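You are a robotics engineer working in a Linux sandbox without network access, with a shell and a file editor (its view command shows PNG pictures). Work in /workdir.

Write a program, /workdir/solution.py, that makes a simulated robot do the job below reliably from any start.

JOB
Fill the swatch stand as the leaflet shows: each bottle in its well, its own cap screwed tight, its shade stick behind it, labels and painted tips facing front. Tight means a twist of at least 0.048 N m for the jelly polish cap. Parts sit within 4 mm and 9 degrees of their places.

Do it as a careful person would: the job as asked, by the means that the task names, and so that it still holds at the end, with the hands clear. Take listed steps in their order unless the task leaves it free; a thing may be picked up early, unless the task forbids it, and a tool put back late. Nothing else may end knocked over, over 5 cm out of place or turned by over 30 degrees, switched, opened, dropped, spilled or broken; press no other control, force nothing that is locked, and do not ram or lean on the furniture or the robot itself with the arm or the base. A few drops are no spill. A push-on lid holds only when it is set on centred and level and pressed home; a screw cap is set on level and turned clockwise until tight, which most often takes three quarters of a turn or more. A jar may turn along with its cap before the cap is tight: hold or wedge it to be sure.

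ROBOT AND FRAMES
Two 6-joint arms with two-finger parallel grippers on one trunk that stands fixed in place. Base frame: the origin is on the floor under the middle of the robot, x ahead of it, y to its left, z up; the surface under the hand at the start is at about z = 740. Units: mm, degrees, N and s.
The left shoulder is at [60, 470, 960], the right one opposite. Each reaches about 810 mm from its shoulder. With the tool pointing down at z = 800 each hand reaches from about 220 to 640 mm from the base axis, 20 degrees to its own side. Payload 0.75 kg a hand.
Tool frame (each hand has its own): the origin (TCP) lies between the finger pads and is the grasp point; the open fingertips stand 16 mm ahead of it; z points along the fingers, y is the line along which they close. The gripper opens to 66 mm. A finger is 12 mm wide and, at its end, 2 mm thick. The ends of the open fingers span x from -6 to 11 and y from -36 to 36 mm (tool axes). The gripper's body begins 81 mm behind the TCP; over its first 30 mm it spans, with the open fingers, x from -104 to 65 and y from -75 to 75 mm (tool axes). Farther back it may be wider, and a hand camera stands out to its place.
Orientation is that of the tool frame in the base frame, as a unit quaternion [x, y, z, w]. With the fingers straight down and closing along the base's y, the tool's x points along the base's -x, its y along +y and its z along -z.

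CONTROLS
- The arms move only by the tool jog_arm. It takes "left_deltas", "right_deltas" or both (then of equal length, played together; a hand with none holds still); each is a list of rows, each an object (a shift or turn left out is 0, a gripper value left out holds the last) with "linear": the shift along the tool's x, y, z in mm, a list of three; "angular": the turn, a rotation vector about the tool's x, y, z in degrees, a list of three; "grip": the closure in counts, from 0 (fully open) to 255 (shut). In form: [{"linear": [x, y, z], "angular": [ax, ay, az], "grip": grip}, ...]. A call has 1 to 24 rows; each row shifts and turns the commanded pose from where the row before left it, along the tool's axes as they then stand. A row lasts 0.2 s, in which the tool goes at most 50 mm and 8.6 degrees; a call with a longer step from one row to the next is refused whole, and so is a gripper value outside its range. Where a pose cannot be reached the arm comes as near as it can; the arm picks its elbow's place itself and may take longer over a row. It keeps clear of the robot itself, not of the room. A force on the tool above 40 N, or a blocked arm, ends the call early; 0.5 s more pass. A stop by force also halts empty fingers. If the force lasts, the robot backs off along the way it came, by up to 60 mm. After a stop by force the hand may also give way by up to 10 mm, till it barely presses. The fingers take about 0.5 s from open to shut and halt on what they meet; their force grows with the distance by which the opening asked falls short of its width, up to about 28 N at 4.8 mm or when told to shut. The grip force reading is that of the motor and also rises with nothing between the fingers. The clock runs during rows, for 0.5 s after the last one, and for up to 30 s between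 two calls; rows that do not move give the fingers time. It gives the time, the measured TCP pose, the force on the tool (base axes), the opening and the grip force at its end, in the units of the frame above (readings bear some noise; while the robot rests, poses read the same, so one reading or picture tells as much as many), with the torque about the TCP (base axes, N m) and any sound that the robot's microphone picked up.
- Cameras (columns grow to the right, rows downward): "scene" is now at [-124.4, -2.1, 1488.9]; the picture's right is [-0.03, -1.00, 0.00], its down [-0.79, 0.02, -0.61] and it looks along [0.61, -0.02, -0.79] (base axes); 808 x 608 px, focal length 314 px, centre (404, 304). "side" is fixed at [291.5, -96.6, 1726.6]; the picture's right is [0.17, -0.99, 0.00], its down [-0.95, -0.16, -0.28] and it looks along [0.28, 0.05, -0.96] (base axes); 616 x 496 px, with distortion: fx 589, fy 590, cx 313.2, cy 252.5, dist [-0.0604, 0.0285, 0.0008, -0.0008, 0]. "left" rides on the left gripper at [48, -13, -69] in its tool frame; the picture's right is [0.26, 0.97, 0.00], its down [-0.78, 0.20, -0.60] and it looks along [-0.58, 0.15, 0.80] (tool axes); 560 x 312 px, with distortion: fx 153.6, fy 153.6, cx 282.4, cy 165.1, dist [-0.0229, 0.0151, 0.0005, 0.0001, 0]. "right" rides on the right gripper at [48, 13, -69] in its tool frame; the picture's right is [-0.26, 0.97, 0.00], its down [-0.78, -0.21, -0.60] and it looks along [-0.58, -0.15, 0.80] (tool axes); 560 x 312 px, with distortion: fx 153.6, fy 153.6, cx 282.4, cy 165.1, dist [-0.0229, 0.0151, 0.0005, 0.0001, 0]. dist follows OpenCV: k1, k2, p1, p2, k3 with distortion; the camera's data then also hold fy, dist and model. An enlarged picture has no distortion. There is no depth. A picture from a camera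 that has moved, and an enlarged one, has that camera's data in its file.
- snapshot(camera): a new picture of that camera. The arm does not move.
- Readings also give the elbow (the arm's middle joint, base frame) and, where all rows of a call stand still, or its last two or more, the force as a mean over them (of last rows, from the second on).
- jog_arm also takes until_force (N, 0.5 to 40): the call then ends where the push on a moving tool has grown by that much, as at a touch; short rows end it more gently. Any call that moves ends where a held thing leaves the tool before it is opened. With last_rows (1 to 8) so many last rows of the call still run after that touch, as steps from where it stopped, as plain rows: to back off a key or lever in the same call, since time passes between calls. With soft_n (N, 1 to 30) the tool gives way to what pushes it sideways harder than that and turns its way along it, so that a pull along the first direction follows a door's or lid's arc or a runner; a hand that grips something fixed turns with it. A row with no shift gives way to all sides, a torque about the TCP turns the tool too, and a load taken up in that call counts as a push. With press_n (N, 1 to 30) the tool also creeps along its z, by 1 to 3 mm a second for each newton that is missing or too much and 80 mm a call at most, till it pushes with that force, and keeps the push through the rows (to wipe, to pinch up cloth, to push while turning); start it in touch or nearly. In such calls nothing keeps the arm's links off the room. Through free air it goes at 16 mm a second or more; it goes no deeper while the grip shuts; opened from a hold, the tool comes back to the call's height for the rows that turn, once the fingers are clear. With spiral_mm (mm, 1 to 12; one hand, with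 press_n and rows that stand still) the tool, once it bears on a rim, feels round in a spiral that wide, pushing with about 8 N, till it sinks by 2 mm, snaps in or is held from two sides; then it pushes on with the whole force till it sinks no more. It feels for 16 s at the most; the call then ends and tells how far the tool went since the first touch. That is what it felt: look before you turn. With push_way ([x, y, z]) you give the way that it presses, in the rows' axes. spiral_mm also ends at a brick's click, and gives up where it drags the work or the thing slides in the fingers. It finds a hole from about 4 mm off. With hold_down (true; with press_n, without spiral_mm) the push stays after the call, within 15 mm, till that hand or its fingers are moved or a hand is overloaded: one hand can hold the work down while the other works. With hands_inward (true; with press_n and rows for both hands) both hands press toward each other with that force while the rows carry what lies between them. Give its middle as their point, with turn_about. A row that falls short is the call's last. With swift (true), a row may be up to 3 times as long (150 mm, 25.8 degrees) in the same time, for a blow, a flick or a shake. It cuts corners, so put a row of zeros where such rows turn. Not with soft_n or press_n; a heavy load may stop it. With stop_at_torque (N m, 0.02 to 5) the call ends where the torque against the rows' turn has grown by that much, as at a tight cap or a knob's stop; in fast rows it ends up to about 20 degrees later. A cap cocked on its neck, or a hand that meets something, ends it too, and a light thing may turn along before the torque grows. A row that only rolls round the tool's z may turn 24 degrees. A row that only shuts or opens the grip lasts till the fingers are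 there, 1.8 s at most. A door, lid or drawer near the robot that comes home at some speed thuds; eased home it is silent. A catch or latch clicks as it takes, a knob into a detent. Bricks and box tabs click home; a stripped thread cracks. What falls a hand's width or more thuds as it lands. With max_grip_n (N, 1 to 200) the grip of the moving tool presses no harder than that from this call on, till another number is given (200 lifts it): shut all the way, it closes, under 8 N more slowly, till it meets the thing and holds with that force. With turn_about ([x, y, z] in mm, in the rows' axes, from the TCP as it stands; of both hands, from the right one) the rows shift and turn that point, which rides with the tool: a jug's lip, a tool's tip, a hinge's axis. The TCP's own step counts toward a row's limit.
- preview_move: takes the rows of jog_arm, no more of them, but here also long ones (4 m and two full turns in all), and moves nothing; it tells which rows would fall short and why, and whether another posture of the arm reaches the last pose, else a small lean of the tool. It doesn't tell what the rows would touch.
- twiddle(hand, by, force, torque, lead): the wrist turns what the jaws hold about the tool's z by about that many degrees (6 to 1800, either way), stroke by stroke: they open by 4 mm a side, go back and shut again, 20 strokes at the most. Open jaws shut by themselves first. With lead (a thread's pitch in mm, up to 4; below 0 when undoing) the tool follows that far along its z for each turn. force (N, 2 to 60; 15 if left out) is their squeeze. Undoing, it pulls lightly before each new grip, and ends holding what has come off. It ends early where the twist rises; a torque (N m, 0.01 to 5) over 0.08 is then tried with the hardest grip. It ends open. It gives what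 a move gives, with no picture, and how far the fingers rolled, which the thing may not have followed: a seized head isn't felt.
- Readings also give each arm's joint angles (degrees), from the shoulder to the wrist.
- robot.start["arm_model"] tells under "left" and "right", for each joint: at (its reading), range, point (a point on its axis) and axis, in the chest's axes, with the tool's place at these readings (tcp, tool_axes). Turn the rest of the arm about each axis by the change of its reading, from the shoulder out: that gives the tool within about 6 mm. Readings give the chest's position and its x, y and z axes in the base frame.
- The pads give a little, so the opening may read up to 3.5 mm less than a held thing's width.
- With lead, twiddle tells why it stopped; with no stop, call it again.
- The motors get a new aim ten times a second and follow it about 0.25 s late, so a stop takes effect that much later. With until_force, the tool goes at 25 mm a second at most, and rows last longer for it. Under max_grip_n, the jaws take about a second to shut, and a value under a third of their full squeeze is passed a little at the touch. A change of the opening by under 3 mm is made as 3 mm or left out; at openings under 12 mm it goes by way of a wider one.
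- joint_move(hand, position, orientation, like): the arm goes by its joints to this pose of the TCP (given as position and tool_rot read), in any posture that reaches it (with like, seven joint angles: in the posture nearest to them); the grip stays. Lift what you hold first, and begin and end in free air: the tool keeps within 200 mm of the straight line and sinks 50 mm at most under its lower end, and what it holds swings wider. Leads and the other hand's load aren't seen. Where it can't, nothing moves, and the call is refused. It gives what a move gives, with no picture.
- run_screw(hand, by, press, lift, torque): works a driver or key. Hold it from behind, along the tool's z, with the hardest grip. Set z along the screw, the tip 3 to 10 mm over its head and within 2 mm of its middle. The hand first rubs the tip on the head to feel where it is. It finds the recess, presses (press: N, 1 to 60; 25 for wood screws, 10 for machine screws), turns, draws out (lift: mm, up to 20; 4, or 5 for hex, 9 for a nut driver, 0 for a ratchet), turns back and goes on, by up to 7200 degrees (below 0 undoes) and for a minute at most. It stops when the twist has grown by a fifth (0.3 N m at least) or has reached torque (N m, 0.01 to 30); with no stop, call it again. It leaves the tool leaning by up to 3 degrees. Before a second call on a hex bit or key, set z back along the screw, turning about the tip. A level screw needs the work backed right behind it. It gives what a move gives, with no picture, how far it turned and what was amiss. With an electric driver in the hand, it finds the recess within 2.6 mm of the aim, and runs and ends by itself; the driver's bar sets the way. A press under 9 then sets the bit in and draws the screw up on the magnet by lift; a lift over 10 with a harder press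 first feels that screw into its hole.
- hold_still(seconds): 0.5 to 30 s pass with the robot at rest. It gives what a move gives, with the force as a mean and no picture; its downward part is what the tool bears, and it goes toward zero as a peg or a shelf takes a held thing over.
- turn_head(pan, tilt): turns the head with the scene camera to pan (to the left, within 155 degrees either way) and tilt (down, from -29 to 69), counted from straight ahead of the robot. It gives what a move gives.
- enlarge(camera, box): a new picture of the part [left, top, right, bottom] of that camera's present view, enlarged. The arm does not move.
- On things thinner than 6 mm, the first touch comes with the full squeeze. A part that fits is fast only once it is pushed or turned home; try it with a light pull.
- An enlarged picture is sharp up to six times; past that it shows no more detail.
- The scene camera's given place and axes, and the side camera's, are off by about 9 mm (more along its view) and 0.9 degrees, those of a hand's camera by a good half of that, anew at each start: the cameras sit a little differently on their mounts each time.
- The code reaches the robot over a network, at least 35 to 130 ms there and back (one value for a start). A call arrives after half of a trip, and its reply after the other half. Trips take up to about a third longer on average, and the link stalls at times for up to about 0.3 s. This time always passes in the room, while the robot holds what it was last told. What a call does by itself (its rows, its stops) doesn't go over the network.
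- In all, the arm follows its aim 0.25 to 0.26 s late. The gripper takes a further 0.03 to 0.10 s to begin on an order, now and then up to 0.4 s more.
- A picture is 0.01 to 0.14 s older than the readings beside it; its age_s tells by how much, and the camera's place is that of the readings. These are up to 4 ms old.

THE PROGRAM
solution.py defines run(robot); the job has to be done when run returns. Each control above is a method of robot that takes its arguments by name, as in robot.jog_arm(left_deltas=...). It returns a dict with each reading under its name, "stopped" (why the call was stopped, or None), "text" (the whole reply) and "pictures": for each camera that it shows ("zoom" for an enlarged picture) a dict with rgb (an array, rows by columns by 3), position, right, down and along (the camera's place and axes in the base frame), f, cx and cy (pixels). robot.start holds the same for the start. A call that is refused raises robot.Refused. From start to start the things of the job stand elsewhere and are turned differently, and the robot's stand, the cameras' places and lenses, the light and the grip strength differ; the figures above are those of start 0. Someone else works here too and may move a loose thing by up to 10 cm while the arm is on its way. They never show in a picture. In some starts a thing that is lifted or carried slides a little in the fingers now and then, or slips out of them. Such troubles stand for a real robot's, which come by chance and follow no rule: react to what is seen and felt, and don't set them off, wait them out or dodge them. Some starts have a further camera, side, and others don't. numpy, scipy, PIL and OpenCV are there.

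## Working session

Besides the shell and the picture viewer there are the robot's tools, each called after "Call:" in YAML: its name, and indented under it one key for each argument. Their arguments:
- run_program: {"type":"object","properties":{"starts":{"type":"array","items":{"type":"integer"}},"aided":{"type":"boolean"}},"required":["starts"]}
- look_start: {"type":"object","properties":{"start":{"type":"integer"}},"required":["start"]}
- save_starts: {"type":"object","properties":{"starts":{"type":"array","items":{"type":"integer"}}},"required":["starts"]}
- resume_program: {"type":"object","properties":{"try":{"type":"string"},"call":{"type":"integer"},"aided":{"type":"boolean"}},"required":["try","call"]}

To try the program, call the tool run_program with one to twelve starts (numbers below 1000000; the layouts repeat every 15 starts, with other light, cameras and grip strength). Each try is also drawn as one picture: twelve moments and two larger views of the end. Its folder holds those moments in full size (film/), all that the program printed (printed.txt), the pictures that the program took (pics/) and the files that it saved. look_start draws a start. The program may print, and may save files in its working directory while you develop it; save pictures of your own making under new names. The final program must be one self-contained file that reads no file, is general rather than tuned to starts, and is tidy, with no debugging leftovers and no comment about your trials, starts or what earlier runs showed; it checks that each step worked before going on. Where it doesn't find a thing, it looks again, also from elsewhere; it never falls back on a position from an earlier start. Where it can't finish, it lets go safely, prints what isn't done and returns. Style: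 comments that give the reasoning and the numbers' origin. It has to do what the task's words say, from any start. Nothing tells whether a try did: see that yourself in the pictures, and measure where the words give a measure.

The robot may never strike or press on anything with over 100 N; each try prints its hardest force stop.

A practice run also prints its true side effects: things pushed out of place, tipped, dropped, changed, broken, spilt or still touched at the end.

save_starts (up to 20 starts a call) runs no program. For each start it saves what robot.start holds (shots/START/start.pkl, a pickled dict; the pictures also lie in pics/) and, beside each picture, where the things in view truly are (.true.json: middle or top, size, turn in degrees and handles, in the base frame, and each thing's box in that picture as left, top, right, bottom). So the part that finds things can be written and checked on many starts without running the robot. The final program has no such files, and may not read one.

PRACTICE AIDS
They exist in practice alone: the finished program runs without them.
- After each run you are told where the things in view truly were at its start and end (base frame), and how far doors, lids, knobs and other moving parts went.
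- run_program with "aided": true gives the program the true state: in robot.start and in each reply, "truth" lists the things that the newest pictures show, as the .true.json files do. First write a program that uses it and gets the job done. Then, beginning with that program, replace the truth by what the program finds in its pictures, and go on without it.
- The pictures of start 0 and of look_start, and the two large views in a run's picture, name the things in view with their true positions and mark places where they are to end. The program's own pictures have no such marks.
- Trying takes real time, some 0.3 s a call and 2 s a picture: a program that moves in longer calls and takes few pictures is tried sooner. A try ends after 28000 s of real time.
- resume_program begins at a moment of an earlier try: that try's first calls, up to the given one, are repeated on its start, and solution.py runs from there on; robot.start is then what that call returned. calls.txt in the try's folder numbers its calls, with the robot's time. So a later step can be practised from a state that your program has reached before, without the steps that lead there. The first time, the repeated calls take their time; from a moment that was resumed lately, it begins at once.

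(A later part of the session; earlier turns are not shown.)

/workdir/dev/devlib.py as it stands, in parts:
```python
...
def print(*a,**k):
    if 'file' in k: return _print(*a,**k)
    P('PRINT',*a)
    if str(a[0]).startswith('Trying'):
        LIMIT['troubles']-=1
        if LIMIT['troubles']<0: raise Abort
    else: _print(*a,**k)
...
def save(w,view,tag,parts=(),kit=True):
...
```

Call:
run_program:
  starts: [450005,450006,450009,450003,450012,450013,450014,450000,450001,450010,450011,450007]

```text
start 450005: the program ran to its end; ended at 2556 s after 1229 calls; force stops 0; side effects: none; picture: runs/057_start450005/film.png
truly, at the start (base frame, mm): jelly polish bottle middle [523.0, 187.0, 768.0], turned -90.0 degrees; shade stick middle [616.0, -243.0, 800.0], turned -90.0 degrees; jelly polish bottle middle [458.0, 136.0, 768.0], turned 175.0 degrees; shade stick middle [616.0, 190.0, 800.0], turned -90.0 degrees; jelly polish bottle middle [523.0, 232.0, 768.0], turned -90.0 degrees; shade stick middle [616.0, -329.0, 800.0], turned -90.0 degrees; jelly polish bottle middle [473.0, 232.0, 768.0], turned -90.0 degrees; shade stick middle [616.0, 233.0, 800.0], turned -90.0 degrees; jelly polish bottle middle [523.0, 142.0, 768.0], turned -90.0 degrees; shade stick middle [616.0, 147.0, 800.0], turned -90.0 degrees; jelly polish bottle middle [473.0, 187.0, 768.0], turned -90.0 degrees; shade stick middle [616.0, -286.0, 800.0], turned -90.0 degrees; jelly polish cap middle [473.0, -328.0, 782.0], turned -90.0 degrees; jelly polish cap middle [523.0, -283.0, 782.0], turned -90.0 degrees; jelly polish cap middle [473.0, -238.0, 782.0], turned -90.0 degrees; jelly polish cap middle [523.0, -328.0, 782.0], turned -90.0 degrees
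truly, at the end (base frame, mm): jelly polish bottle middle [536.0, 67.0, 779.0], turned -91.0 degrees; shade stick middle [582.0, 66.0, 804.0], turned -91.0 degrees; jelly polish bottle middle [536.0, 22.0, 779.0], turned -92.0 degrees; shade stick middle [580.0, 21.0, 804.0], turned -91.0 degrees; jelly polish bottle middle [535.0, -24.0, 779.0], turned -92.0 degrees; shade stick middle [580.0, -25.0, 804.0], turned -90.0 degrees; jelly polish bottle middle [535.0, -70.0, 779.0], turned -91.0 degrees; shade stick middle [579.0, -71.0, 804.0], turned -90.0 degrees; jelly polish bottle middle [535.0, -117.0, 779.0], turned -91.0 degrees; shade stick middle [580.0, -117.0, 804.0], turned -91.0 degrees; jelly polish bottle middle [534.0, -162.0, 779.0], turned -92.0 degrees; shade stick middle [579.0, -163.0, 804.0], turned -91.0 degrees; jelly polish cap middle [536.0, 67.0, 794.0], turned 73.0 degrees; jelly polish cap middle [536.0, 22.0, 794.0], turned 42.0 degrees; jelly polish cap middle [535.0, -24.0, 794.0], turned 44.0 degrees; jelly polish cap middle [535.0, -70.0, 794.0], turned 73.0 degrees
The stand is filled and the caps are tight.

start 450006: the program ran to its end; ended at 2349 s after 1178 calls; force stops 0; side effects: none; picture: runs/057_start450006/film.png
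truly, at the start (base frame, mm): jelly polish bottle middle [523.0, 187.0, 768.0], turned -90.0 degrees; shade stick middle [616.0, -243.0, 800.0], turned -90.0 degrees; jelly polish bottle middle [473.0, 142.0, 768.0], turned -90.0 degrees; shade stick middle [616.0, 190.0, 800.0], turned -90.0 degrees; jelly polish bottle middle [523.0, 232.0, 768.0], turned -90.0 degrees; shade stick middle [616.0, -329.0, 800.0], turned -90.0 degrees; jelly polish bottle middle [473.0, 232.0, 768.0], turned -90.0 degrees; shade stick middle [616.0, 233.0, 800.0], turned -90.0 degrees; jelly polish bottle middle [510.0, 129.0, 768.0], turned -134.0 degrees; shade stick middle [616.0, 147.0, 800.0], turned -90.0 degrees; jelly polish bottle middle [473.0, 187.0, 768.0], turned -90.0 degrees; shade stick middle [616.0, -286.0, 800.0], turned -90.0 degrees; jelly polish cap middle [473.0, -328.0, 782.0], turned -90.0 degrees; jelly polish cap middle [523.0, -283.0, 782.0], turned -90.0 degrees; jelly polish cap middle [473.0, -238.0, 782.0], turned -90.0 degrees; jelly polish cap middle [523.0, -328.0, 782.0], turned -90.0 degrees
truly, at the end (base frame, mm): jelly polish bottle middle [535.0, 66.0, 779.0], turned -91.0 degrees; shade stick middle [580.0, 66.0, 804.0], turned -91.0 degrees; jelly polish bottle middle [535.0, 20.0, 779.0], turned -91.0 degrees; shade stick middle [579.0, 21.0, 804.0], turned -90.0 degrees; jelly polish bottle middle [534.0, -25.0, 779.0], turned -91.0 degrees; shade stick middle [579.0, -25.0, 804.0], turned -90.0 degrees; jelly polish bottle middle [534.0, -72.0, 779.0], turned -91.0 degrees; shade stick middle [576.0, -71.0, 804.0], turned -90.0 degrees; jelly polish bottle middle [534.0, -117.0, 779.0], turned -91.0 degrees; shade stick middle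 [578.0, -117.0, 804.0], turned -90.0 degrees; jelly polish bottle middle [534.0, -163.0, 779.0], turned -91.0 degrees; shade stick middle [580.0, -163.0, 804.0], turned -90.0 degrees; jelly polish cap middle [535.0, 66.0, 794.0], turned 74.0 degrees; jelly polish cap middle [535.0, 20.0, 794.0], turned 56.0 degrees; jelly polish cap middle [534.0, -25.0, 794.0], turned 43.0 degrees; jelly polish cap middle [534.0, -72.0, 794.0], turned 74.0 degrees
The stand is filled and the caps are tight.

start 450009: the program ran to its end; ended at 2557 s after 1234 calls; force stops 0; side effects: none; picture: runs/057_start450009/film.png
truly, at the start (base frame, mm): jelly polish bottle middle [523.0, 187.0, 768.0], turned -90.0 degrees; shade stick middle [616.0, -243.0, 800.0], turned -90.0 degrees; jelly polish bottle middle [473.0, 142.0, 768.0], turned -90.0 degrees; shade stick middle [616.0, 190.0, 800.0], turned -90.0 degrees; jelly polish bottle middle [523.0, 232.0, 768.0], turned -90.0 degrees; shade stick middle [616.0, -329.0, 800.0], turned -90.0 degrees; jelly polish bottle middle [484.0, 229.0, 768.0], turned -159.0 degrees; shade stick middle [616.0, 233.0, 800.0], turned -90.0 degrees; jelly polish bottle middle [523.0, 142.0, 768.0], turned -90.0 degrees; shade stick middle [616.0, 147.0, 800.0], turned -90.0 degrees; jelly polish bottle middle [473.0, 187.0, 768.0], turned -90.0 degrees; shade stick middle [616.0, -286.0, 800.0], turned -90.0 degrees; jelly polish cap middle [473.0, -328.0, 782.0], turned -90.0 degrees; jelly polish cap middle [523.0, -283.0, 782.0], turned -90.0 degrees; jelly polish cap middle [473.0, -238.0, 782.0], turned -90.0 degrees; jelly polish cap middle [523.0, -328.0, 782.0], turned -90.0 degrees
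truly, at the end (base frame, mm): jelly polish bottle middle [531.0, 69.0, 779.0], turned -89.0 degrees; shade stick middle [576.0, 68.0, 804.0], turned -90.0 degrees; jelly polish bottle middle [531.0, 22.0, 779.0], turned -90.0 degrees; shade stick middle [575.0, 23.0, 804.0], turned -91.0 degrees; jelly polish bottle middle [532.0, -23.0, 779.0], turned -90.0 degrees; shade stick middle [576.0, -23.0, 804.0], turned -89.0 degrees; jelly polish bottle middle [532.0, -69.0, 779.0], turned -90.0 degrees; shade stick middle [576.0, -69.0, 804.0], turned -89.0 degrees; jelly polish bottle middle [533.0, -116.0, 779.0], turned -90.0 degrees; shade stick middle [575.0, -115.0, 804.0], turned -90.0 degrees; jelly polish bottle middle [532.0, -161.0, 779.0], turned -90.0 degrees; shade stick middle [579.0, -162.0, 804.0], turned -90.0 degrees; jelly polish cap middle [531.0, 69.0, 794.0], turned 74.0 degrees; jelly polish cap middle [531.0, 22.0, 794.0], turned 46.0 degrees; jelly polish cap middle [532.0, -23.0, 794.0], turned 44.0 degrees; jelly polish cap middle [532.0, -69.0, 794.0], turned 76.0 degrees
The stand is filled and the caps are tight.

start 450003: the program ran to its end; ended at 2731 s after 1371 calls; force stops 0; side effects: none; picture: runs/057_start450003/film.png
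truly, at the start (base frame, mm): jelly polish bottle middle [573.0, 187.0, 768.0], turned -90.0 degrees; shade stick middle [666.0, -243.0, 800.0], turned -90.0 degrees; jelly polish bottle middle [523.0, 142.0, 768.0], turned -90.0 degrees; shade stick middle [666.0, 190.0, 800.0], turned -90.0 degrees; jelly polish bottle middle [573.0, 232.0, 768.0], turned -90.0 degrees; shade stick middle [666.0, -329.0, 800.0], turned -90.0 degrees; jelly polish bottle middle [523.0, 232.0, 768.0], turned -90.0 degrees; shade stick middle [666.0, 233.0, 800.0], turned -90.0 degrees; jelly polish bottle middle [573.0, 142.0, 768.0], turned -90.0 degrees; shade stick middle [666.0, 147.0, 800.0], turned -90.0 degrees; jelly polish bottle middle [523.0, 187.0, 768.0], turned -90.0 degrees; shade stick middle [666.0, -286.0, 800.0], turned -90.0 degrees; jelly polish cap middle [523.0, -328.0, 782.0], turned -90.0 degrees; jelly polish cap middle [573.0, -283.0, 782.0], turned -90.0 degrees; jelly polish cap middle [523.0, -238.0, 782.0], turned -90.0 degrees; jelly polish cap middle [573.0, -328.0, 782.0], turned -90.0 degrees
truly, at the end (base frame, mm): jelly polish bottle middle [584.0, 67.0, 779.0], turned -91.0 degrees; shade stick middle [625.0, 66.0, 804.0], turned -91.0 degrees; jelly polish bottle middle [583.0, 22.0, 779.0], turned -91.0 degrees; shade stick middle [627.0, 20.0, 804.0], turned -94.0 degrees; jelly polish bottle middle [583.0, -25.0, 779.0], turned -91.0 degrees; shade stick middle [626.0, -26.0, 804.0], turned -88.0 degrees; jelly polish bottle middle [581.0, -71.0, 779.0], turned -91.0 degrees; shade stick middle [625.0, -72.0, 804.0], turned -89.0 degrees; jelly polish bottle middle [581.0, -117.0, 779.0], turned -95.0 degrees; shade stick middle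 [622.0, -117.0, 804.0], turned -91.0 degrees; jelly polish bottle middle [580.0, -163.0, 779.0], turned -91.0 degrees; shade stick middle [625.0, -164.0, 804.0], turned -90.0 degrees; jelly polish cap middle [584.0, 67.0, 794.0], turned 74.0 degrees; jelly polish cap middle [583.0, 22.0, 794.0], turned 147.0 degrees; jelly polish cap middle [583.0, -25.0, 794.0], turned 45.0 degrees; jelly polish cap middle [581.0, -71.0, 794.0], turned 59.0 degrees
The stand is filled and the caps are tight.

start 450012: the program ran to its end; ended at 2607 s after 1352 calls; force stops 0; side effects: none; picture: runs/057_start450012/film.png
truly, at the start (base frame, mm): jelly polish bottle middle [573.0, 187.0, 768.0], turned -90.0 degrees; shade stick middle [666.0, -243.0, 800.0], turned -90.0 degrees; jelly polish bottle middle [528.0, 124.0, 768.0], turned -127.0 degrees; shade stick middle [666.0, 190.0, 800.0], turned -90.0 degrees; jelly polish bottle middle [573.0, 232.0, 768.0], turned -90.0 degrees; shade stick middle [666.0, -329.0, 800.0], turned -90.0 degrees; jelly polish bottle middle [523.0, 232.0, 768.0], turned -90.0 degrees; shade stick middle [666.0, 233.0, 800.0], turned -90.0 degrees; jelly polish bottle middle [578.0, 130.0, 768.0], turned -5.0 degrees; shade stick middle [666.0, 147.0, 800.0], turned -90.0 degrees; jelly polish bottle middle [523.0, 187.0, 768.0], turned -90.0 degrees; shade stick middle [666.0, -286.0, 800.0], turned -90.0 degrees; jelly polish cap middle [523.0, -328.0, 782.0], turned -90.0 degrees; jelly polish cap middle [573.0, -283.0, 782.0], turned -90.0 degrees; jelly polish cap middle [523.0, -238.0, 782.0], turned -90.0 degrees; jelly polish cap middle [573.0, -328.0, 782.0], turned -90.0 degrees
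truly, at the end (base frame, mm): jelly polish bottle middle [580.0, 68.0, 779.0], turned -90.0 degrees; shade stick middle [626.0, 68.0, 804.0], turned -90.0 degrees; jelly polish bottle middle [580.0, 23.0, 779.0], turned -90.0 degrees; shade stick middle [625.0, 22.0, 804.0], turned -92.0 degrees; jelly polish bottle middle [580.0, -24.0, 779.0], turned -90.0 degrees; shade stick middle [624.0, -27.0, 804.0], turned -89.0 degrees; jelly polish bottle middle [580.0, -70.0, 779.0], turned -90.0 degrees; shade stick middle [624.0, -69.0, 804.0], turned -90.0 degrees; jelly polish bottle middle [580.0, -116.0, 779.0], turned -90.0 degrees; shade stick middle [622.0, -116.0, 804.0], turned -90.0 degrees; jelly polish bottle middle [580.0, -161.0, 779.0], turned -90.0 degrees; shade stick middle [625.0, -162.0, 804.0], turned -90.0 degrees; jelly polish cap middle [580.0, 68.0, 794.0], turned 91.0 degrees; jelly polish cap middle [580.0, 23.0, 794.0], turned 59.0 degrees; jelly polish cap middle [580.0, -24.0, 794.0], turned 105.0 degrees; jelly polish cap middle [580.0, -70.0, 794.0], turned 58.0 degrees
The stand is filled and the caps are tight.

start 450013: the program ran to its end; ended at 2497 s after 1306 calls; force stops 0; side effects: none; picture: runs/057_start450013/film.png
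truly, at the start (base frame, mm): jelly polish bottle middle [573.0, 187.0, 768.0], turned -90.0 degrees; shade stick middle [666.0, -243.0, 800.0], turned -90.0 degrees; jelly polish bottle middle [523.0, 142.0, 768.0], turned -90.0 degrees; shade stick middle [666.0, 190.0, 800.0], turned -90.0 degrees; jelly polish bottle middle [573.0, 232.0, 768.0], turned -90.0 degrees; shade stick middle [666.0, -329.0, 800.0], turned -90.0 degrees; jelly polish bottle middle [523.0, 232.0, 768.0], turned -90.0 degrees; shade stick middle [666.0, 233.0, 800.0], turned -90.0 degrees; jelly polish bottle middle [588.0, 147.0, 768.0], turned 129.0 degrees; shade stick middle [666.0, 147.0, 800.0], turned -90.0 degrees; jelly polish bottle middle [504.0, 192.0, 768.0], turned -15.0 degrees; shade stick middle [666.0, -286.0, 800.0], turned -90.0 degrees; jelly polish cap middle [523.0, -328.0, 782.0], turned -90.0 degrees; jelly polish cap middle [573.0, -283.0, 782.0], turned -90.0 degrees; jelly polish cap middle [523.0, -238.0, 782.0], turned -90.0 degrees; jelly polish cap middle [573.0, -328.0, 782.0], turned -90.0 degrees
truly, at the end (base frame, mm): jelly polish bottle middle [583.0, 67.0, 779.0], turned -91.0 degrees; shade stick middle [627.0, 66.0, 804.0], turned -91.0 degrees; jelly polish bottle middle [582.0, 22.0, 779.0], turned -91.0 degrees; shade stick middle [625.0, 20.0, 804.0], turned -94.0 degrees; jelly polish bottle middle [581.0, -24.0, 779.0], turned -91.0 degrees; shade stick middle [625.0, -25.0, 804.0], turned -88.0 degrees; jelly polish bottle middle [580.0, -71.0, 779.0], turned -92.0 degrees; shade stick middle [625.0, -71.0, 804.0], turned -90.0 degrees; jelly polish bottle middle [579.0, -117.0, 779.0], turned -91.0 degrees; shade stick middle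 [623.0, -117.0, 804.0], turned -91.0 degrees; jelly polish bottle middle [580.0, -162.0, 779.0], turned -92.0 degrees; shade stick middle [624.0, -163.0, 804.0], turned -91.0 degrees; jelly polish cap middle [583.0, 67.0, 794.0], turned 60.0 degrees; jelly polish cap middle [582.0, 22.0, 794.0], turned 148.0 degrees; jelly polish cap middle [581.0, -24.0, 794.0], turned 105.0 degrees; jelly polish cap middle [580.0, -71.0, 794.0], turned 76.0 degrees
The stand is filled and the caps are tight.

start 450014: the program ran to its end; ended at 2680 s after 1395 calls; force stops 0; side effects: none; picture: runs/057_start450014/film.png
truly, at the start (base frame, mm): jelly polish bottle middle [573.0, 187.0, 768.0], turned -90.0 degrees; shade stick middle [666.0, -243.0, 800.0], turned -90.0 degrees; jelly polish bottle middle [523.0, 142.0, 768.0], turned -90.0 degrees; shade stick middle [666.0, 190.0, 800.0], turned -90.0 degrees; jelly polish bottle middle [557.0, 232.0, 768.0], turned 4.0 degrees; shade stick middle [666.0, -329.0, 800.0], turned -90.0 degrees; jelly polish bottle middle [523.0, 232.0, 768.0], turned -90.0 degrees; shade stick middle [666.0, 233.0, 800.0], turned -90.0 degrees; jelly polish bottle middle [573.0, 142.0, 768.0], turned -90.0 degrees; shade stick middle [666.0, 147.0, 800.0], turned -90.0 degrees; jelly polish bottle middle [509.0, 181.0, 768.0], turned 33.0 degrees; shade stick middle [666.0, -286.0, 800.0], turned -90.0 degrees; jelly polish cap middle [523.0, -328.0, 782.0], turned -90.0 degrees; jelly polish cap middle [573.0, -283.0, 782.0], turned -90.0 degrees; jelly polish cap middle [523.0, -238.0, 782.0], turned -90.0 degrees; jelly polish cap middle [573.0, -328.0, 782.0], turned -90.0 degrees
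truly, at the end (base frame, mm): jelly polish bottle middle [584.0, 67.0, 779.0], turned -91.0 degrees; shade stick middle [628.0, 66.0, 804.0], turned -91.0 degrees; jelly polish bottle middle [584.0, 22.0, 779.0], turned -91.0 degrees; shade stick middle [629.0, 20.0, 804.0], turned -92.0 degrees; jelly polish bottle middle [584.0, -24.0, 779.0], turned -91.0 degrees; shade stick middle [627.0, -25.0, 804.0], turned -87.0 degrees; jelly polish bottle middle [583.0, -71.0, 779.0], turned -91.0 degrees; shade stick middle [627.0, -71.0, 804.0], turned -88.0 degrees; jelly polish bottle middle [584.0, -116.0, 779.0], turned -91.0 degrees; shade stick middle [628.0, -117.0, 804.0], turned -90.0 degrees; jelly polish bottle middle [583.0, -162.0, 779.0], turned -91.0 degrees; shade stick middle [628.0, -163.0, 804.0], turned -90.0 degrees; jelly polish cap middle [584.0, 67.0, 794.0], turned 105.0 degrees; jelly polish cap middle [584.0, 22.0, 794.0], turned 45.0 degrees; jelly polish cap middle [584.0, -24.0, 794.0], turned 15.0 degrees; jelly polish cap middle [583.0, -71.0, 794.0], turned 74.0 degrees
The stand is filled and the caps are tight.

start 450000: the program ran to its end; ended at 2416 s after 1219 calls; force stops 0; side effects: none; picture: runs/057_start450000/film.png
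truly, at the start (base frame, mm): jelly polish bottle middle [523.0, 187.0, 768.0], turned -90.0 degrees; shade stick middle [616.0, -243.0, 800.0], turned -90.0 degrees; jelly polish bottle middle [473.0, 142.0, 768.0], turned -90.0 degrees; shade stick middle [616.0, 190.0, 800.0], turned -90.0 degrees; jelly polish bottle middle [523.0, 232.0, 768.0], turned -90.0 degrees; shade stick middle [616.0, -329.0, 800.0], turned -90.0 degrees; jelly polish bottle middle [487.0, 225.0, 768.0], turned -157.0 degrees; shade stick middle [616.0, 233.0, 800.0], turned -90.0 degrees; jelly polish bottle middle [523.0, 142.0, 768.0], turned -90.0 degrees; shade stick middle [616.0, 147.0, 800.0], turned -90.0 degrees; jelly polish bottle middle [473.0, 187.0, 768.0], turned -90.0 degrees; shade stick middle [616.0, -286.0, 800.0], turned -90.0 degrees; jelly polish cap middle [473.0, -328.0, 782.0], turned -90.0 degrees; jelly polish cap middle [523.0, -283.0, 782.0], turned -90.0 degrees; jelly polish cap middle [473.0, -238.0, 782.0], turned -90.0 degrees; jelly polish cap middle [523.0, -328.0, 782.0], turned -90.0 degrees
truly, at the end (base frame, mm): jelly polish bottle middle [534.0, 67.0, 779.0], turned -90.0 degrees; shade stick middle [579.0, 66.0, 804.0], turned -91.0 degrees; jelly polish bottle middle [534.0, 21.0, 779.0], turned -91.0 degrees; shade stick middle [578.0, 21.0, 804.0], turned -91.0 degrees; jelly polish bottle middle [534.0, -26.0, 779.0], turned -91.0 degrees; shade stick middle [575.0, -26.0, 804.0], turned -91.0 degrees; jelly polish bottle middle [534.0, -71.0, 779.0], turned -91.0 degrees; shade stick middle [577.0, -71.0, 804.0], turned -90.0 degrees; jelly polish bottle middle [533.0, -116.0, 779.0], turned -91.0 degrees; shade stick middle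 [576.0, -117.0, 804.0], turned -91.0 degrees; jelly polish bottle middle [532.0, -162.0, 779.0], turned -91.0 degrees; shade stick middle [578.0, -163.0, 804.0], turned -91.0 degrees; jelly polish cap middle [534.0, 67.0, 794.0], turned 167.0 degrees; jelly polish cap middle [534.0, 21.0, 794.0], turned 42.0 degrees; jelly polish cap middle [534.0, -26.0, 794.0], turned 61.0 degrees; jelly polish cap middle [534.0, -71.0, 794.0], turned 73.0 degrees
The stand is filled and the caps are tight.

start 450001: the program ran to its end; ended at 2458 s after 1215 calls; force stops 0; side effects: none; picture: runs/057_start450001/film.png
truly, at the start (base frame, mm): jelly polish bottle middle [523.0, 187.0, 768.0], turned -90.0 degrees; shade stick middle [616.0, -243.0, 800.0], turned -90.0 degrees; jelly polish bottle middle [473.0, 142.0, 768.0], turned -90.0 degrees; shade stick middle [616.0, 190.0, 800.0], turned -90.0 degrees; jelly polish bottle middle [543.0, 229.0, 768.0], turned -20.0 degrees; shade stick middle [616.0, -329.0, 800.0], turned -90.0 degrees; jelly polish bottle middle [473.0, 232.0, 768.0], turned -90.0 degrees; shade stick middle [616.0, 233.0, 800.0], turned -90.0 degrees; jelly polish bottle middle [523.0, 142.0, 768.0], turned -90.0 degrees; shade stick middle [616.0, 147.0, 800.0], turned -90.0 degrees; jelly polish bottle middle [473.0, 187.0, 768.0], turned -90.0 degrees; shade stick middle [616.0, -286.0, 800.0], turned -90.0 degrees; jelly polish cap middle [473.0, -328.0, 782.0], turned -90.0 degrees; jelly polish cap middle [523.0, -283.0, 782.0], turned -90.0 degrees; jelly polish cap middle [473.0, -238.0, 782.0], turned -90.0 degrees; jelly polish cap middle [523.0, -328.0, 782.0], turned -90.0 degrees
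truly, at the end (base frame, mm): jelly polish bottle middle [535.0, 66.0, 779.0], turned -90.0 degrees; shade stick middle [576.0, 66.0, 804.0], turned -91.0 degrees; jelly polish bottle middle [534.0, 21.0, 779.0], turned -90.0 degrees; shade stick middle [577.0, 20.0, 804.0], turned -91.0 degrees; jelly polish bottle middle [533.0, -26.0, 779.0], turned -90.0 degrees; shade stick middle [577.0, -26.0, 804.0], turned -90.0 degrees; jelly polish bottle middle [533.0, -71.0, 779.0], turned -91.0 degrees; shade stick middle [576.0, -72.0, 804.0], turned -95.0 degrees; jelly polish bottle middle [532.0, -117.0, 779.0], turned -91.0 degrees; shade stick middle [576.0, -118.0, 804.0], turned -90.0 degrees; jelly polish bottle middle [532.0, -164.0, 779.0], turned -89.0 degrees; shade stick middle [577.0, -164.0, 804.0], turned -91.0 degrees; jelly polish cap middle [535.0, 66.0, 794.0], turned 73.0 degrees; jelly polish cap middle [534.0, 21.0, 794.0], turned 44.0 degrees; jelly polish cap middle [533.0, -26.0, 794.0], turned 44.0 degrees; jelly polish cap middle [533.0, -71.0, 794.0], turned 88.0 degrees
The stand is filled and the caps are tight.

start 450010: the program ran to its end; ended at 2465 s after 1185 calls; force stops 0; side effects: none; picture: runs/057_start450010/film.png
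truly, at the start (base frame, mm): jelly polish bottle middle [523.0, 187.0, 768.0], turned -90.0 degrees; shade stick middle [616.0, -243.0, 800.0], turned -90.0 degrees; jelly polish bottle middle [486.0, 139.0, 768.0], turned -152.0 degrees; shade stick middle [616.0, 190.0, 800.0], turned -90.0 degrees; jelly polish bottle middle [523.0, 232.0, 768.0], turned -90.0 degrees; shade stick middle [616.0, -329.0, 800.0], turned -90.0 degrees; jelly polish bottle middle [473.0, 232.0, 768.0], turned -90.0 degrees; shade stick middle [616.0, 233.0, 800.0], turned -90.0 degrees; jelly polish bottle middle [528.0, 132.0, 768.0], turned 104.0 degrees; shade stick middle [616.0, 147.0, 800.0], turned -90.0 degrees; jelly polish bottle middle [473.0, 187.0, 768.0], turned -90.0 degrees; shade stick middle [616.0, -286.0, 800.0], turned -90.0 degrees; jelly polish cap middle [473.0, -328.0, 782.0], turned -90.0 degrees; jelly polish cap middle [523.0, -283.0, 782.0], turned -90.0 degrees; jelly polish cap middle [473.0, -238.0, 782.0], turned -90.0 degrees; jelly polish cap middle [523.0, -328.0, 782.0], turned -90.0 degrees
truly, at the end (base frame, mm): jelly polish bottle middle [532.0, 68.0, 779.0], turned -88.0 degrees; shade stick middle [578.0, 67.0, 804.0], turned -90.0 degrees; jelly polish bottle middle [533.0, 22.0, 779.0], turned -90.0 degrees; shade stick middle [577.0, 21.0, 804.0], turned -90.0 degrees; jelly polish bottle middle [533.0, -25.0, 779.0], turned -91.0 degrees; shade stick middle [575.0, -24.0, 804.0], turned -90.0 degrees; jelly polish bottle middle [534.0, -71.0, 779.0], turned -90.0 degrees; shade stick middle [579.0, -70.0, 804.0], turned -90.0 degrees; jelly polish bottle middle [533.0, -117.0, 779.0], turned -90.0 degrees; shade stick middle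 [576.0, -116.0, 804.0], turned -90.0 degrees; jelly polish bottle middle [534.0, -163.0, 779.0], turned -90.0 degrees; shade stick middle [578.0, -163.0, 804.0], turned -90.0 degrees; jelly polish cap middle [532.0, 68.0, 794.0], turned 87.0 degrees; jelly polish cap middle [533.0, 22.0, 794.0], turned 48.0 degrees; jelly polish cap middle [533.0, -25.0, 794.0], turned 45.0 degrees; jelly polish cap middle [534.0, -71.0, 794.0], turned 75.0 degrees
The stand is filled and the caps are tight.

start 450011: the program ran to its end; ended at 2646 s after 1331 calls; force stops 0; side effects: none; picture: runs/057_start450011/film.png
truly, at the start (base frame, mm): jelly polish bottle middle [523.0, 137.0, 768.0], turned -90.0 degrees; shade stick middle [616.0, -293.0, 800.0], turned -90.0 degrees; jelly polish bottle middle [473.0, 92.0, 768.0], turned -90.0 degrees; shade stick middle [616.0, 140.0, 800.0], turned -90.0 degrees; jelly polish bottle middle [541.0, 198.0, 768.0], turned 11.0 degrees; shade stick middle [616.0, -379.0, 800.0], turned -90.0 degrees; jelly polish bottle middle [473.0, 182.0, 768.0], turned -90.0 degrees; shade stick middle [616.0, 183.0, 800.0], turned -90.0 degrees; jelly polish bottle middle [523.0, 92.0, 768.0], turned -90.0 degrees; shade stick middle [616.0, 97.0, 800.0], turned -90.0 degrees; jelly polish bottle middle [473.0, 137.0, 768.0], turned -90.0 degrees; shade stick middle [616.0, -336.0, 800.0], turned -90.0 degrees; jelly polish cap middle [473.0, -378.0, 782.0], turned -90.0 degrees; jelly polish cap middle [523.0, -333.0, 782.0], turned -90.0 degrees; jelly polish cap middle [473.0, -288.0, 782.0], turned -90.0 degrees; jelly polish cap middle [523.0, -378.0, 782.0], turned -90.0 degrees
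truly, at the end (base frame, mm): jelly polish bottle middle [536.0, 18.0, 779.0], turned -91.0 degrees; shade stick middle [578.0, 17.0, 804.0], turned -91.0 degrees; jelly polish bottle middle [536.0, -28.0, 779.0], turned -91.0 degrees; shade stick middle [581.0, -29.0, 804.0], turned -91.0 degrees; jelly polish bottle middle [535.0, -74.0, 779.0], turned -91.0 degrees; shade stick middle [576.0, -75.0, 804.0], turned -91.0 degrees; jelly polish bottle middle [535.0, -120.0, 779.0], turned -91.0 degrees; shade stick middle [580.0, -121.0, 804.0], turned -91.0 degrees; jelly polish bottle middle [534.0, -166.0, 779.0], turned -91.0 degrees; shade stick middle [575.0, -166.0, 804.0], turned -91.0 degrees; jelly polish bottle middle [533.0, -212.0, 779.0], turned -92.0 degrees; shade stick middle [574.0, -213.0, 804.0], turned -91.0 degrees; jelly polish cap middle [536.0, 18.0, 794.0], turned 118.0 degrees; jelly polish cap middle [536.0, -28.0, 794.0], turned 43.0 degrees; jelly polish cap middle [535.0, -74.0, 794.0], turned 74.0 degrees; jelly polish cap middle [535.0, -120.0, 794.0], turned 103.0 degrees
Trying again, since cap 04 Blush does not get tight.
The stand is filled and the caps are tight.

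start 450007: the program ran to its end; ended at 2456 s after 1217 calls; force stops 0; side effects: none; picture: runs/057_start450007/film.png
truly, at the start (base frame, mm): jelly polish bottle middle [523.0, 187.0, 768.0], turned -90.0 degrees; shade stick middle [616.0, -243.0, 800.0], turned -90.0 degrees; jelly polish bottle middle [489.0, 148.0, 768.0], turned -161.0 degrees; shade stick middle [616.0, 190.0, 800.0], turned -90.0 degrees; jelly polish bottle middle [513.0, 248.0, 768.0], turned -143.0 degrees; shade stick middle [616.0, -329.0, 800.0], turned -90.0 degrees; jelly polish bottle middle [473.0, 232.0, 768.0], turned -90.0 degrees; shade stick middle [616.0, 233.0, 800.0], turned -90.0 degrees; jelly polish bottle middle [523.0, 142.0, 768.0], turned -90.0 degrees; shade stick middle [616.0, 147.0, 800.0], turned -90.0 degrees; jelly polish bottle middle [473.0, 187.0, 768.0], turned -90.0 degrees; shade stick middle [616.0, -286.0, 800.0], turned -90.0 degrees; jelly polish cap middle [473.0, -328.0, 782.0], turned -90.0 degrees; jelly polish cap middle [523.0, -283.0, 782.0], turned -90.0 degrees; jelly polish cap middle [473.0, -238.0, 782.0], turned -90.0 degrees; jelly polish cap middle [523.0, -328.0, 782.0], turned -90.0 degrees
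truly, at the end (base frame, mm): jelly polish bottle middle [534.0, 68.0, 779.0], turned -90.0 degrees; shade stick middle [576.0, 67.0, 804.0], turned -90.0 degrees; jelly polish bottle middle [534.0, 22.0, 779.0], turned -90.0 degrees; shade stick middle [579.0, 21.0, 804.0], turned -90.0 degrees; jelly polish bottle middle [534.0, -24.0, 779.0], turned -90.0 degrees; shade stick middle [578.0, -25.0, 804.0], turned -90.0 degrees; jelly polish bottle middle [535.0, -70.0, 779.0], turned -90.0 degrees; shade stick middle [576.0, -70.0, 804.0], turned -90.0 degrees; jelly polish bottle middle [534.0, -116.0, 779.0], turned -90.0 degrees; shade stick middle [578.0, -117.0, 804.0], turned -90.0 degrees; jelly polish bottle middle [535.0, -162.0, 779.0], turned -90.0 degrees; shade stick middle [580.0, -162.0, 804.0], turned -91.0 degrees; jelly polish cap middle [534.0, 68.0, 794.0], turned 76.0 degrees; jelly polish cap middle [534.0, 22.0, 794.0], turned 44.0 degrees; jelly polish cap middle [534.0, -24.0, 794.0], turned 42.0 degrees; jelly polish cap middle [535.0, -70.0, 794.0], turned 74.0 degrees
The stand is filled and the caps are tight.
```

View /workdir/runs/057_start450011/film.png

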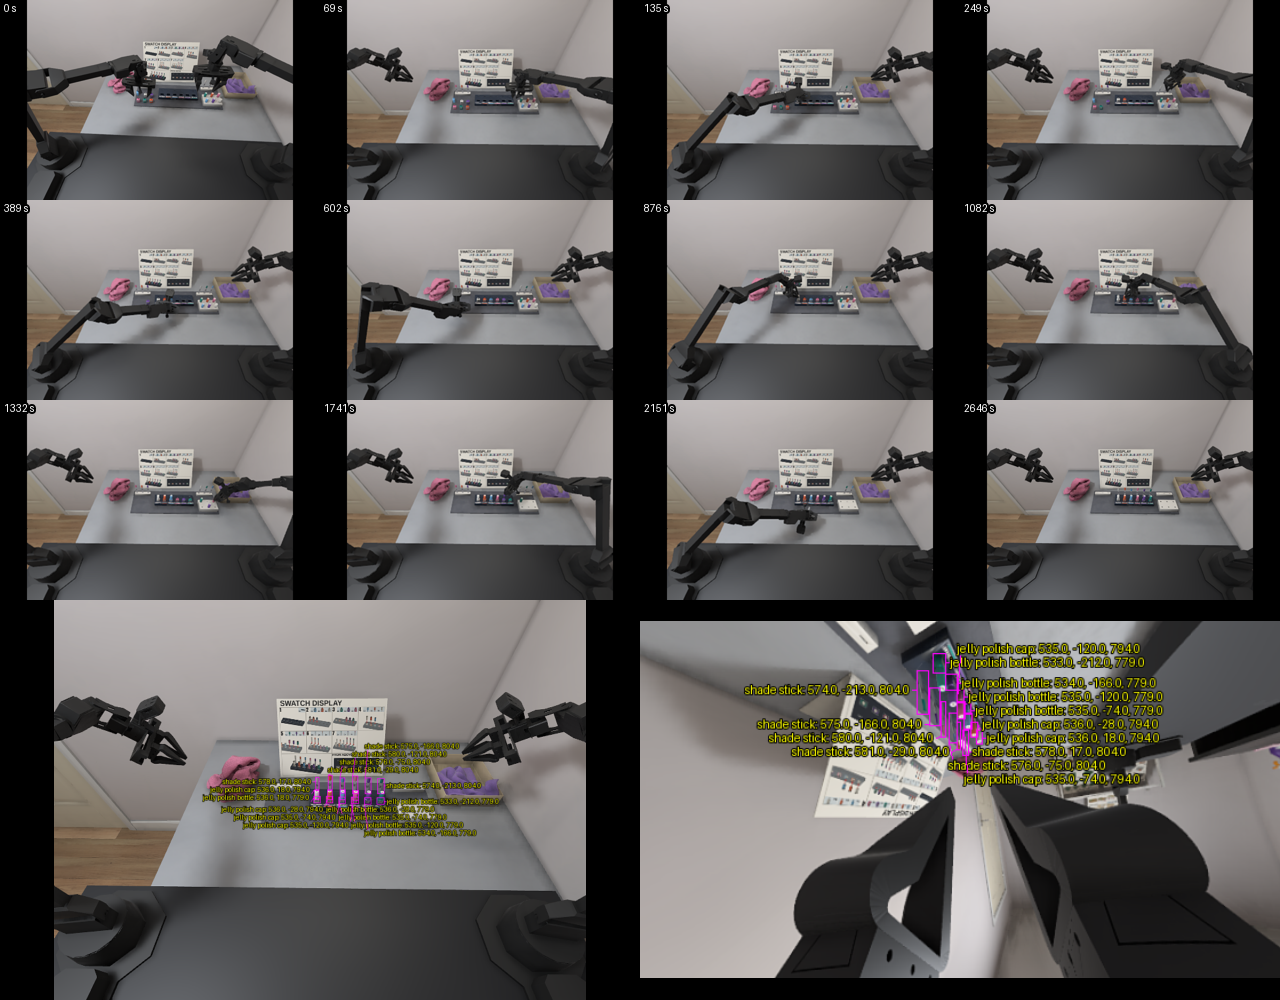

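View /workdir/runs/057_start450003/film.png

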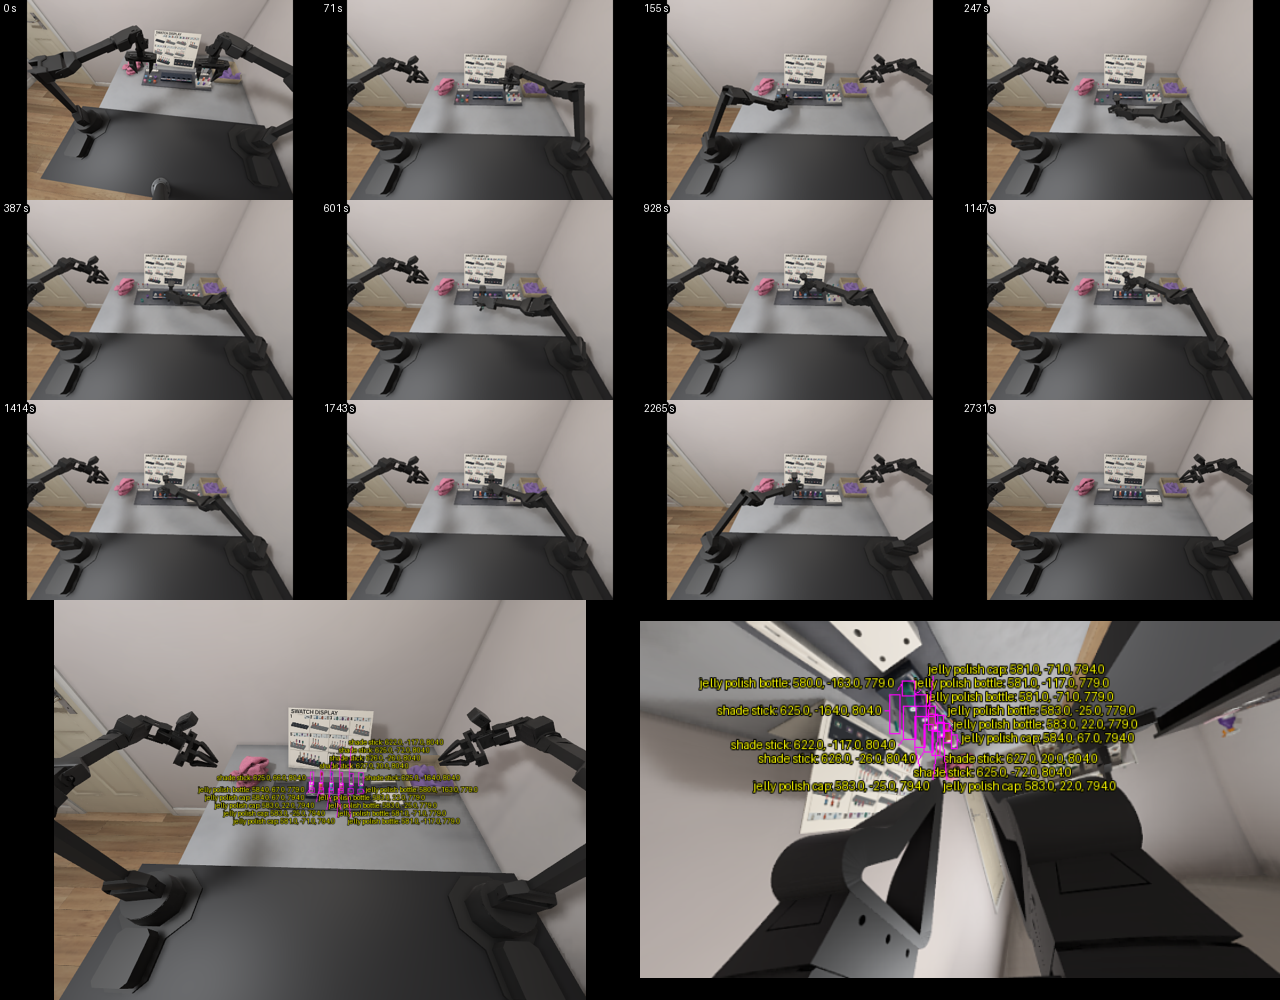

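```bash
cd /workdir; ls runs/057_start450011 runs/057_start450011/film; ls runs/057_start450011/pics | tail -8; cmp solution.py final_v2.py && echo same
```

```text
runs/057_start450011:
calls.txt
film
film.png
pics
printed.txt
solution.py

runs/057_start450011/film:
00_0s.png
01_69s.png
02_135s.png
03_249s.png
04_389s.png
05_602s.png
06_876s.png
07_1082s.png
08_1332s.png
09_1741s.png
10_2151s.png
11_2646s.png
964_zoom.json
964_zoom.png
972_zoom.json
972_zoom.png
982_zoom.json
982_zoom.png
991_zoom.json
991_zoom.png
same
```

```bash
cd /workdir; python - <<'E'
import glob,os,re
from PIL import Image, ImageDraw
for d in sorted(glob.glob('runs/057_*')):
    fs=sorted(glob.glob(d+'/pics/*.png'),key=lambda f:int(os.path.basename(f).split('_')[0]))
    print(d,[ (os.path.basename(f),Image.open(f).size) for f in fs[-5:]])
E
```

```text
runs/057_start450000 [('1279_zoom.png', (560, 312)), ('1284_zoom.png', (808, 608)), ('1285_zoom.png', (808, 608)), ('1286_zoom.png', (808, 608)), ('1287_zoom.png', (808, 608))]
runs/057_start450001 [('1274_zoom.png', (560, 312)), ('1279_zoom.png', (808, 608)), ('1280_zoom.png', (808, 608)), ('1281_zoom.png', (808, 608)), ('1282_zoom.png', (808, 608))]
runs/057_start450003 [('1433_zoom.png', (560, 312)), ('1438_zoom.png', (808, 608)), ('1439_zoom.png', (808, 608)), ('1440_zoom.png', (808, 608)), ('1441_zoom.png', (808, 608))]
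runs/057_start450005 [('1289_zoom.png', (560, 312)), ('1294_zoom.png', (808, 608)), ('1295_zoom.png', (808, 608)), ('1297_zoom.png', (808, 608)), ('1298_zoom.png', (808, 608))]
runs/057_start450006 [('1237_zoom.png', (560, 312)), ('1242_zoom.png', (808, 608)), ('1243_zoom.png', (808, 608)), ('1245_zoom.png', (808, 608)), ('1246_zoom.png', (808, 608))]
runs/057_start450007 [('1278_zoom.png', (560, 312)), ('1283_zoom.png', (808, 608)), ('1284_zoom.png', (808, 608)), ('1285_zoom.png', (808, 608)), ('1286_zoom.png', (808, 608))]
runs/057_start450009 [('1295_zoom.png', (560, 312)), ('1300_zoom.png', (808, 608)), ('1301_zoom.png', (808, 608)), ('1302_zoom.png', (808, 608)), ('1303_zoom.png', (808, 608))]
runs/057_start450010 [('1246_zoom.png', (560, 312)), ('1251_zoom.png', (808, 608)), ('1252_zoom.png', (808, 608)), ('1253_zoom.png', (808, 608)), ('1254_zoom.png', (808, 608))]
runs/057_start450011 [('1392_zoom.png', (560, 312)), ('1397_zoom.png', (808, 608)), ('1398_zoom.png', (808, 608)), ('1399_zoom.png', (808, 608)), ('1400_zoom.png', (808, 608))]
runs/057_start450012 [('1413_zoom.png', (560, 312)), ('1418_zoom.png', (808, 608)), ('1419_zoom.png', (808, 608)), ('1420_zoom.png', (808, 608)), ('1421_zoom.png', (808, 608))]
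runs/057_start450013 [('1367_zoom.png', (560, 312)), ('1372_zoom.png', (808, 608)), ('1373_zoom.png', (808, 608)), ('1374_zoom.png', (808, 608)), ('1375_zoom.png', (808, 608))]
runs/057_start450014 [('1456_zoom.png', (560, 312)), ('1461_zoom.png', (808, 608)), ('1462_zoom.png', (808, 608)), ('1463_zoom.png', (808, 608)), ('1464_zoom.png', (808, 608))]
```

```bash
cd /workdir; python - <<'E'
import glob,os
from PIL import Image, ImageDraw
ds=sorted(glob.glob('runs/057_*'))
d=ds[0]
fs=sorted(glob.glob(d+'/pics/*.png'),key=lambda f:int(os.path.basename(f).split('_')[0]))[-4:]
W=Image.new('RGB',(808,608))
for i,f in enumerate(fs): W.paste(Image.open(f).resize((404,304)),(i%2*404,i//2*304))
W.save('pics/last4.png')
E
```

```text
(no output)
```

View /workdir/pics/last4.png

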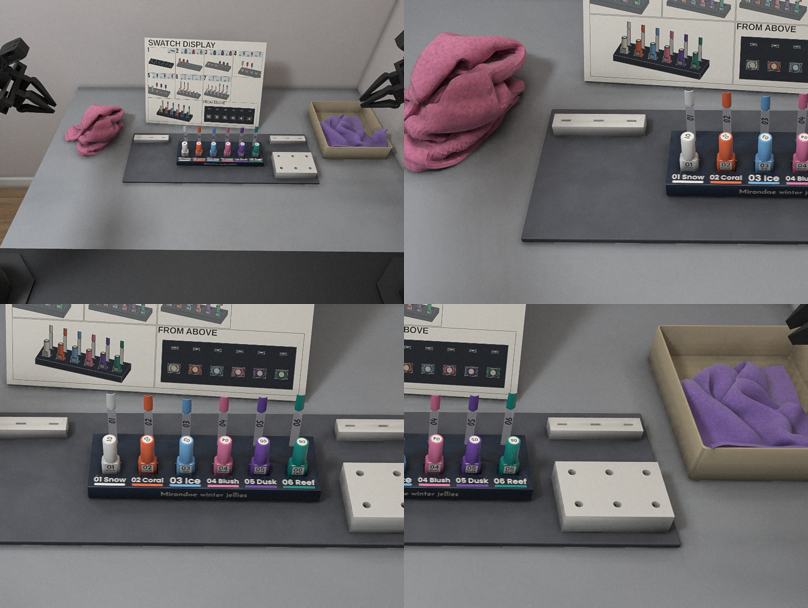

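```bash
cd /workdir; python - <<'E'
import glob,os
from PIL import Image, ImageDraw
ds=sorted(glob.glob('runs/057_*'))
W=Image.new('RGB',(3*560,4*290))
for i,d in enumerate(ds):
    f=sorted(glob.glob(d+'/pics/*.png'),key=lambda f:int(os.path.basename(f).split('_')[0]))[-2]
    im=Image.open(f).crop((130,140,690,430)); ImageDraw.Draw(im).text((4,4),d[-6:],fill='red')
    W.paste(im,(i%3*560,i//3*290))
W.save('pics/ends057.png')
E
```

```text
(no output)
```

View /workdir/pics/ends057.png

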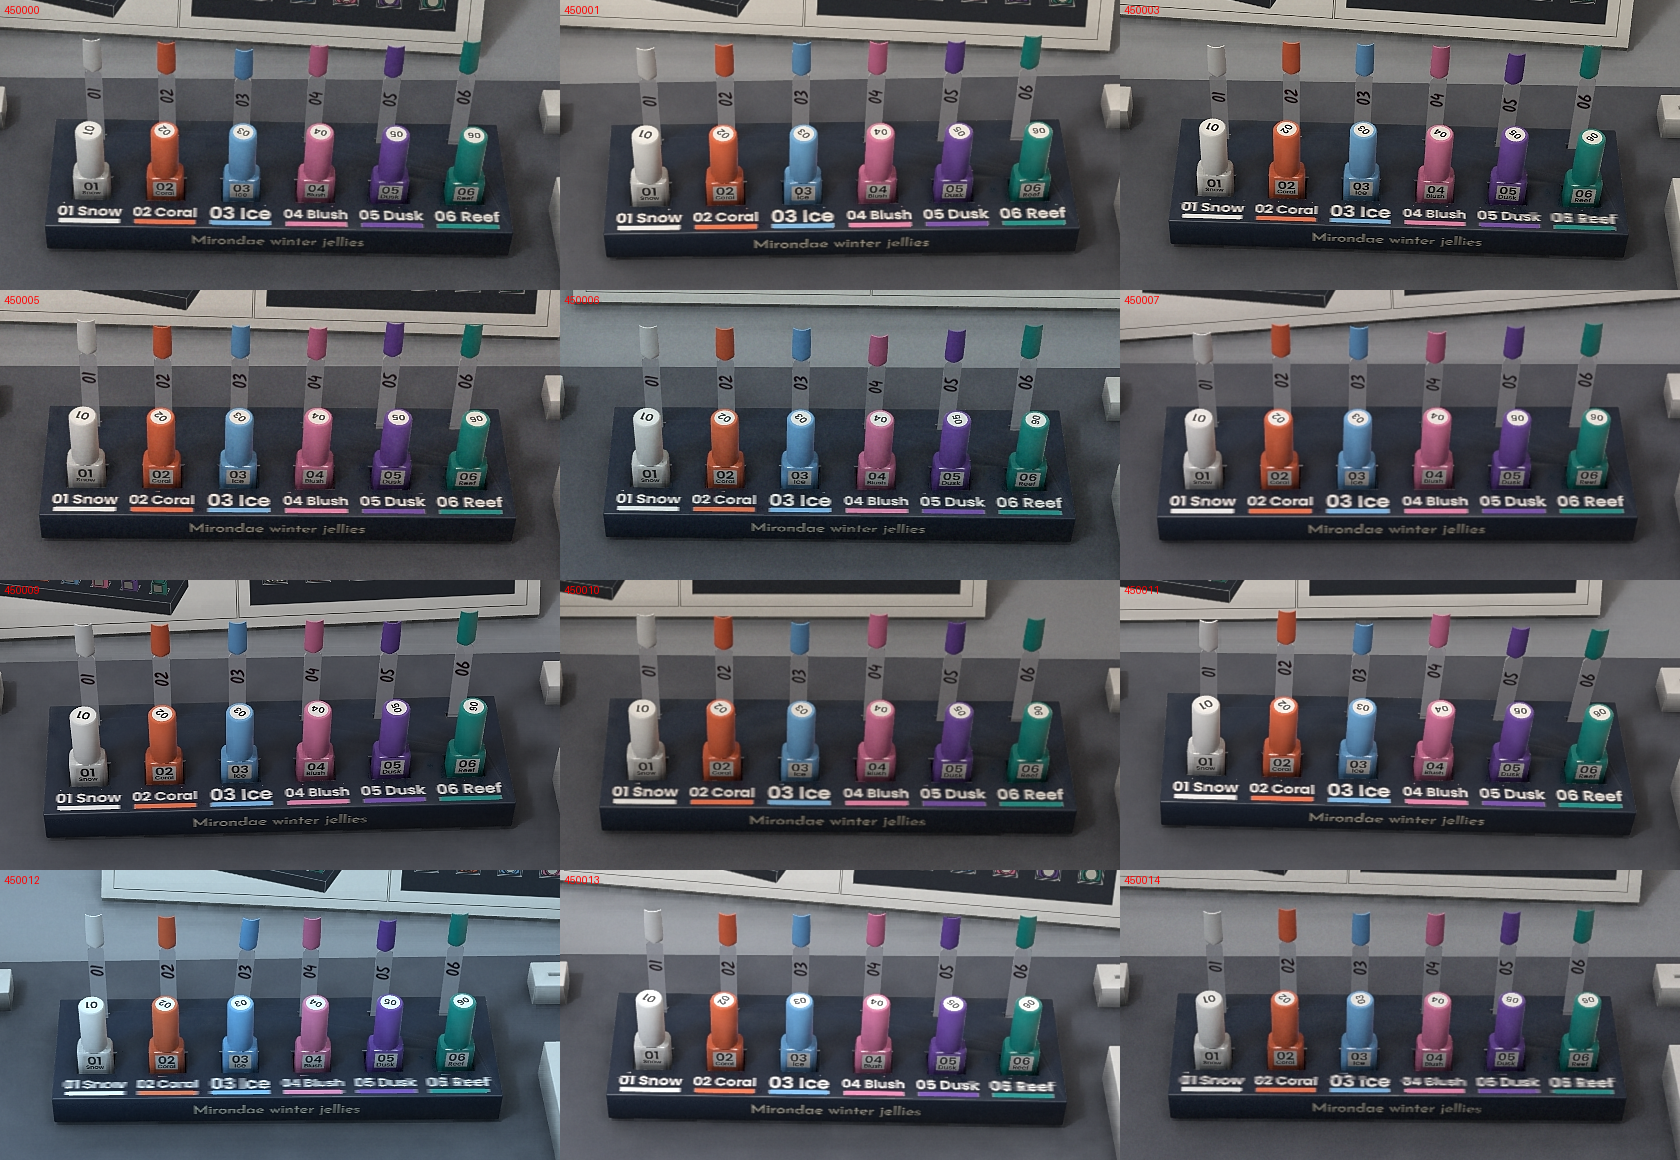

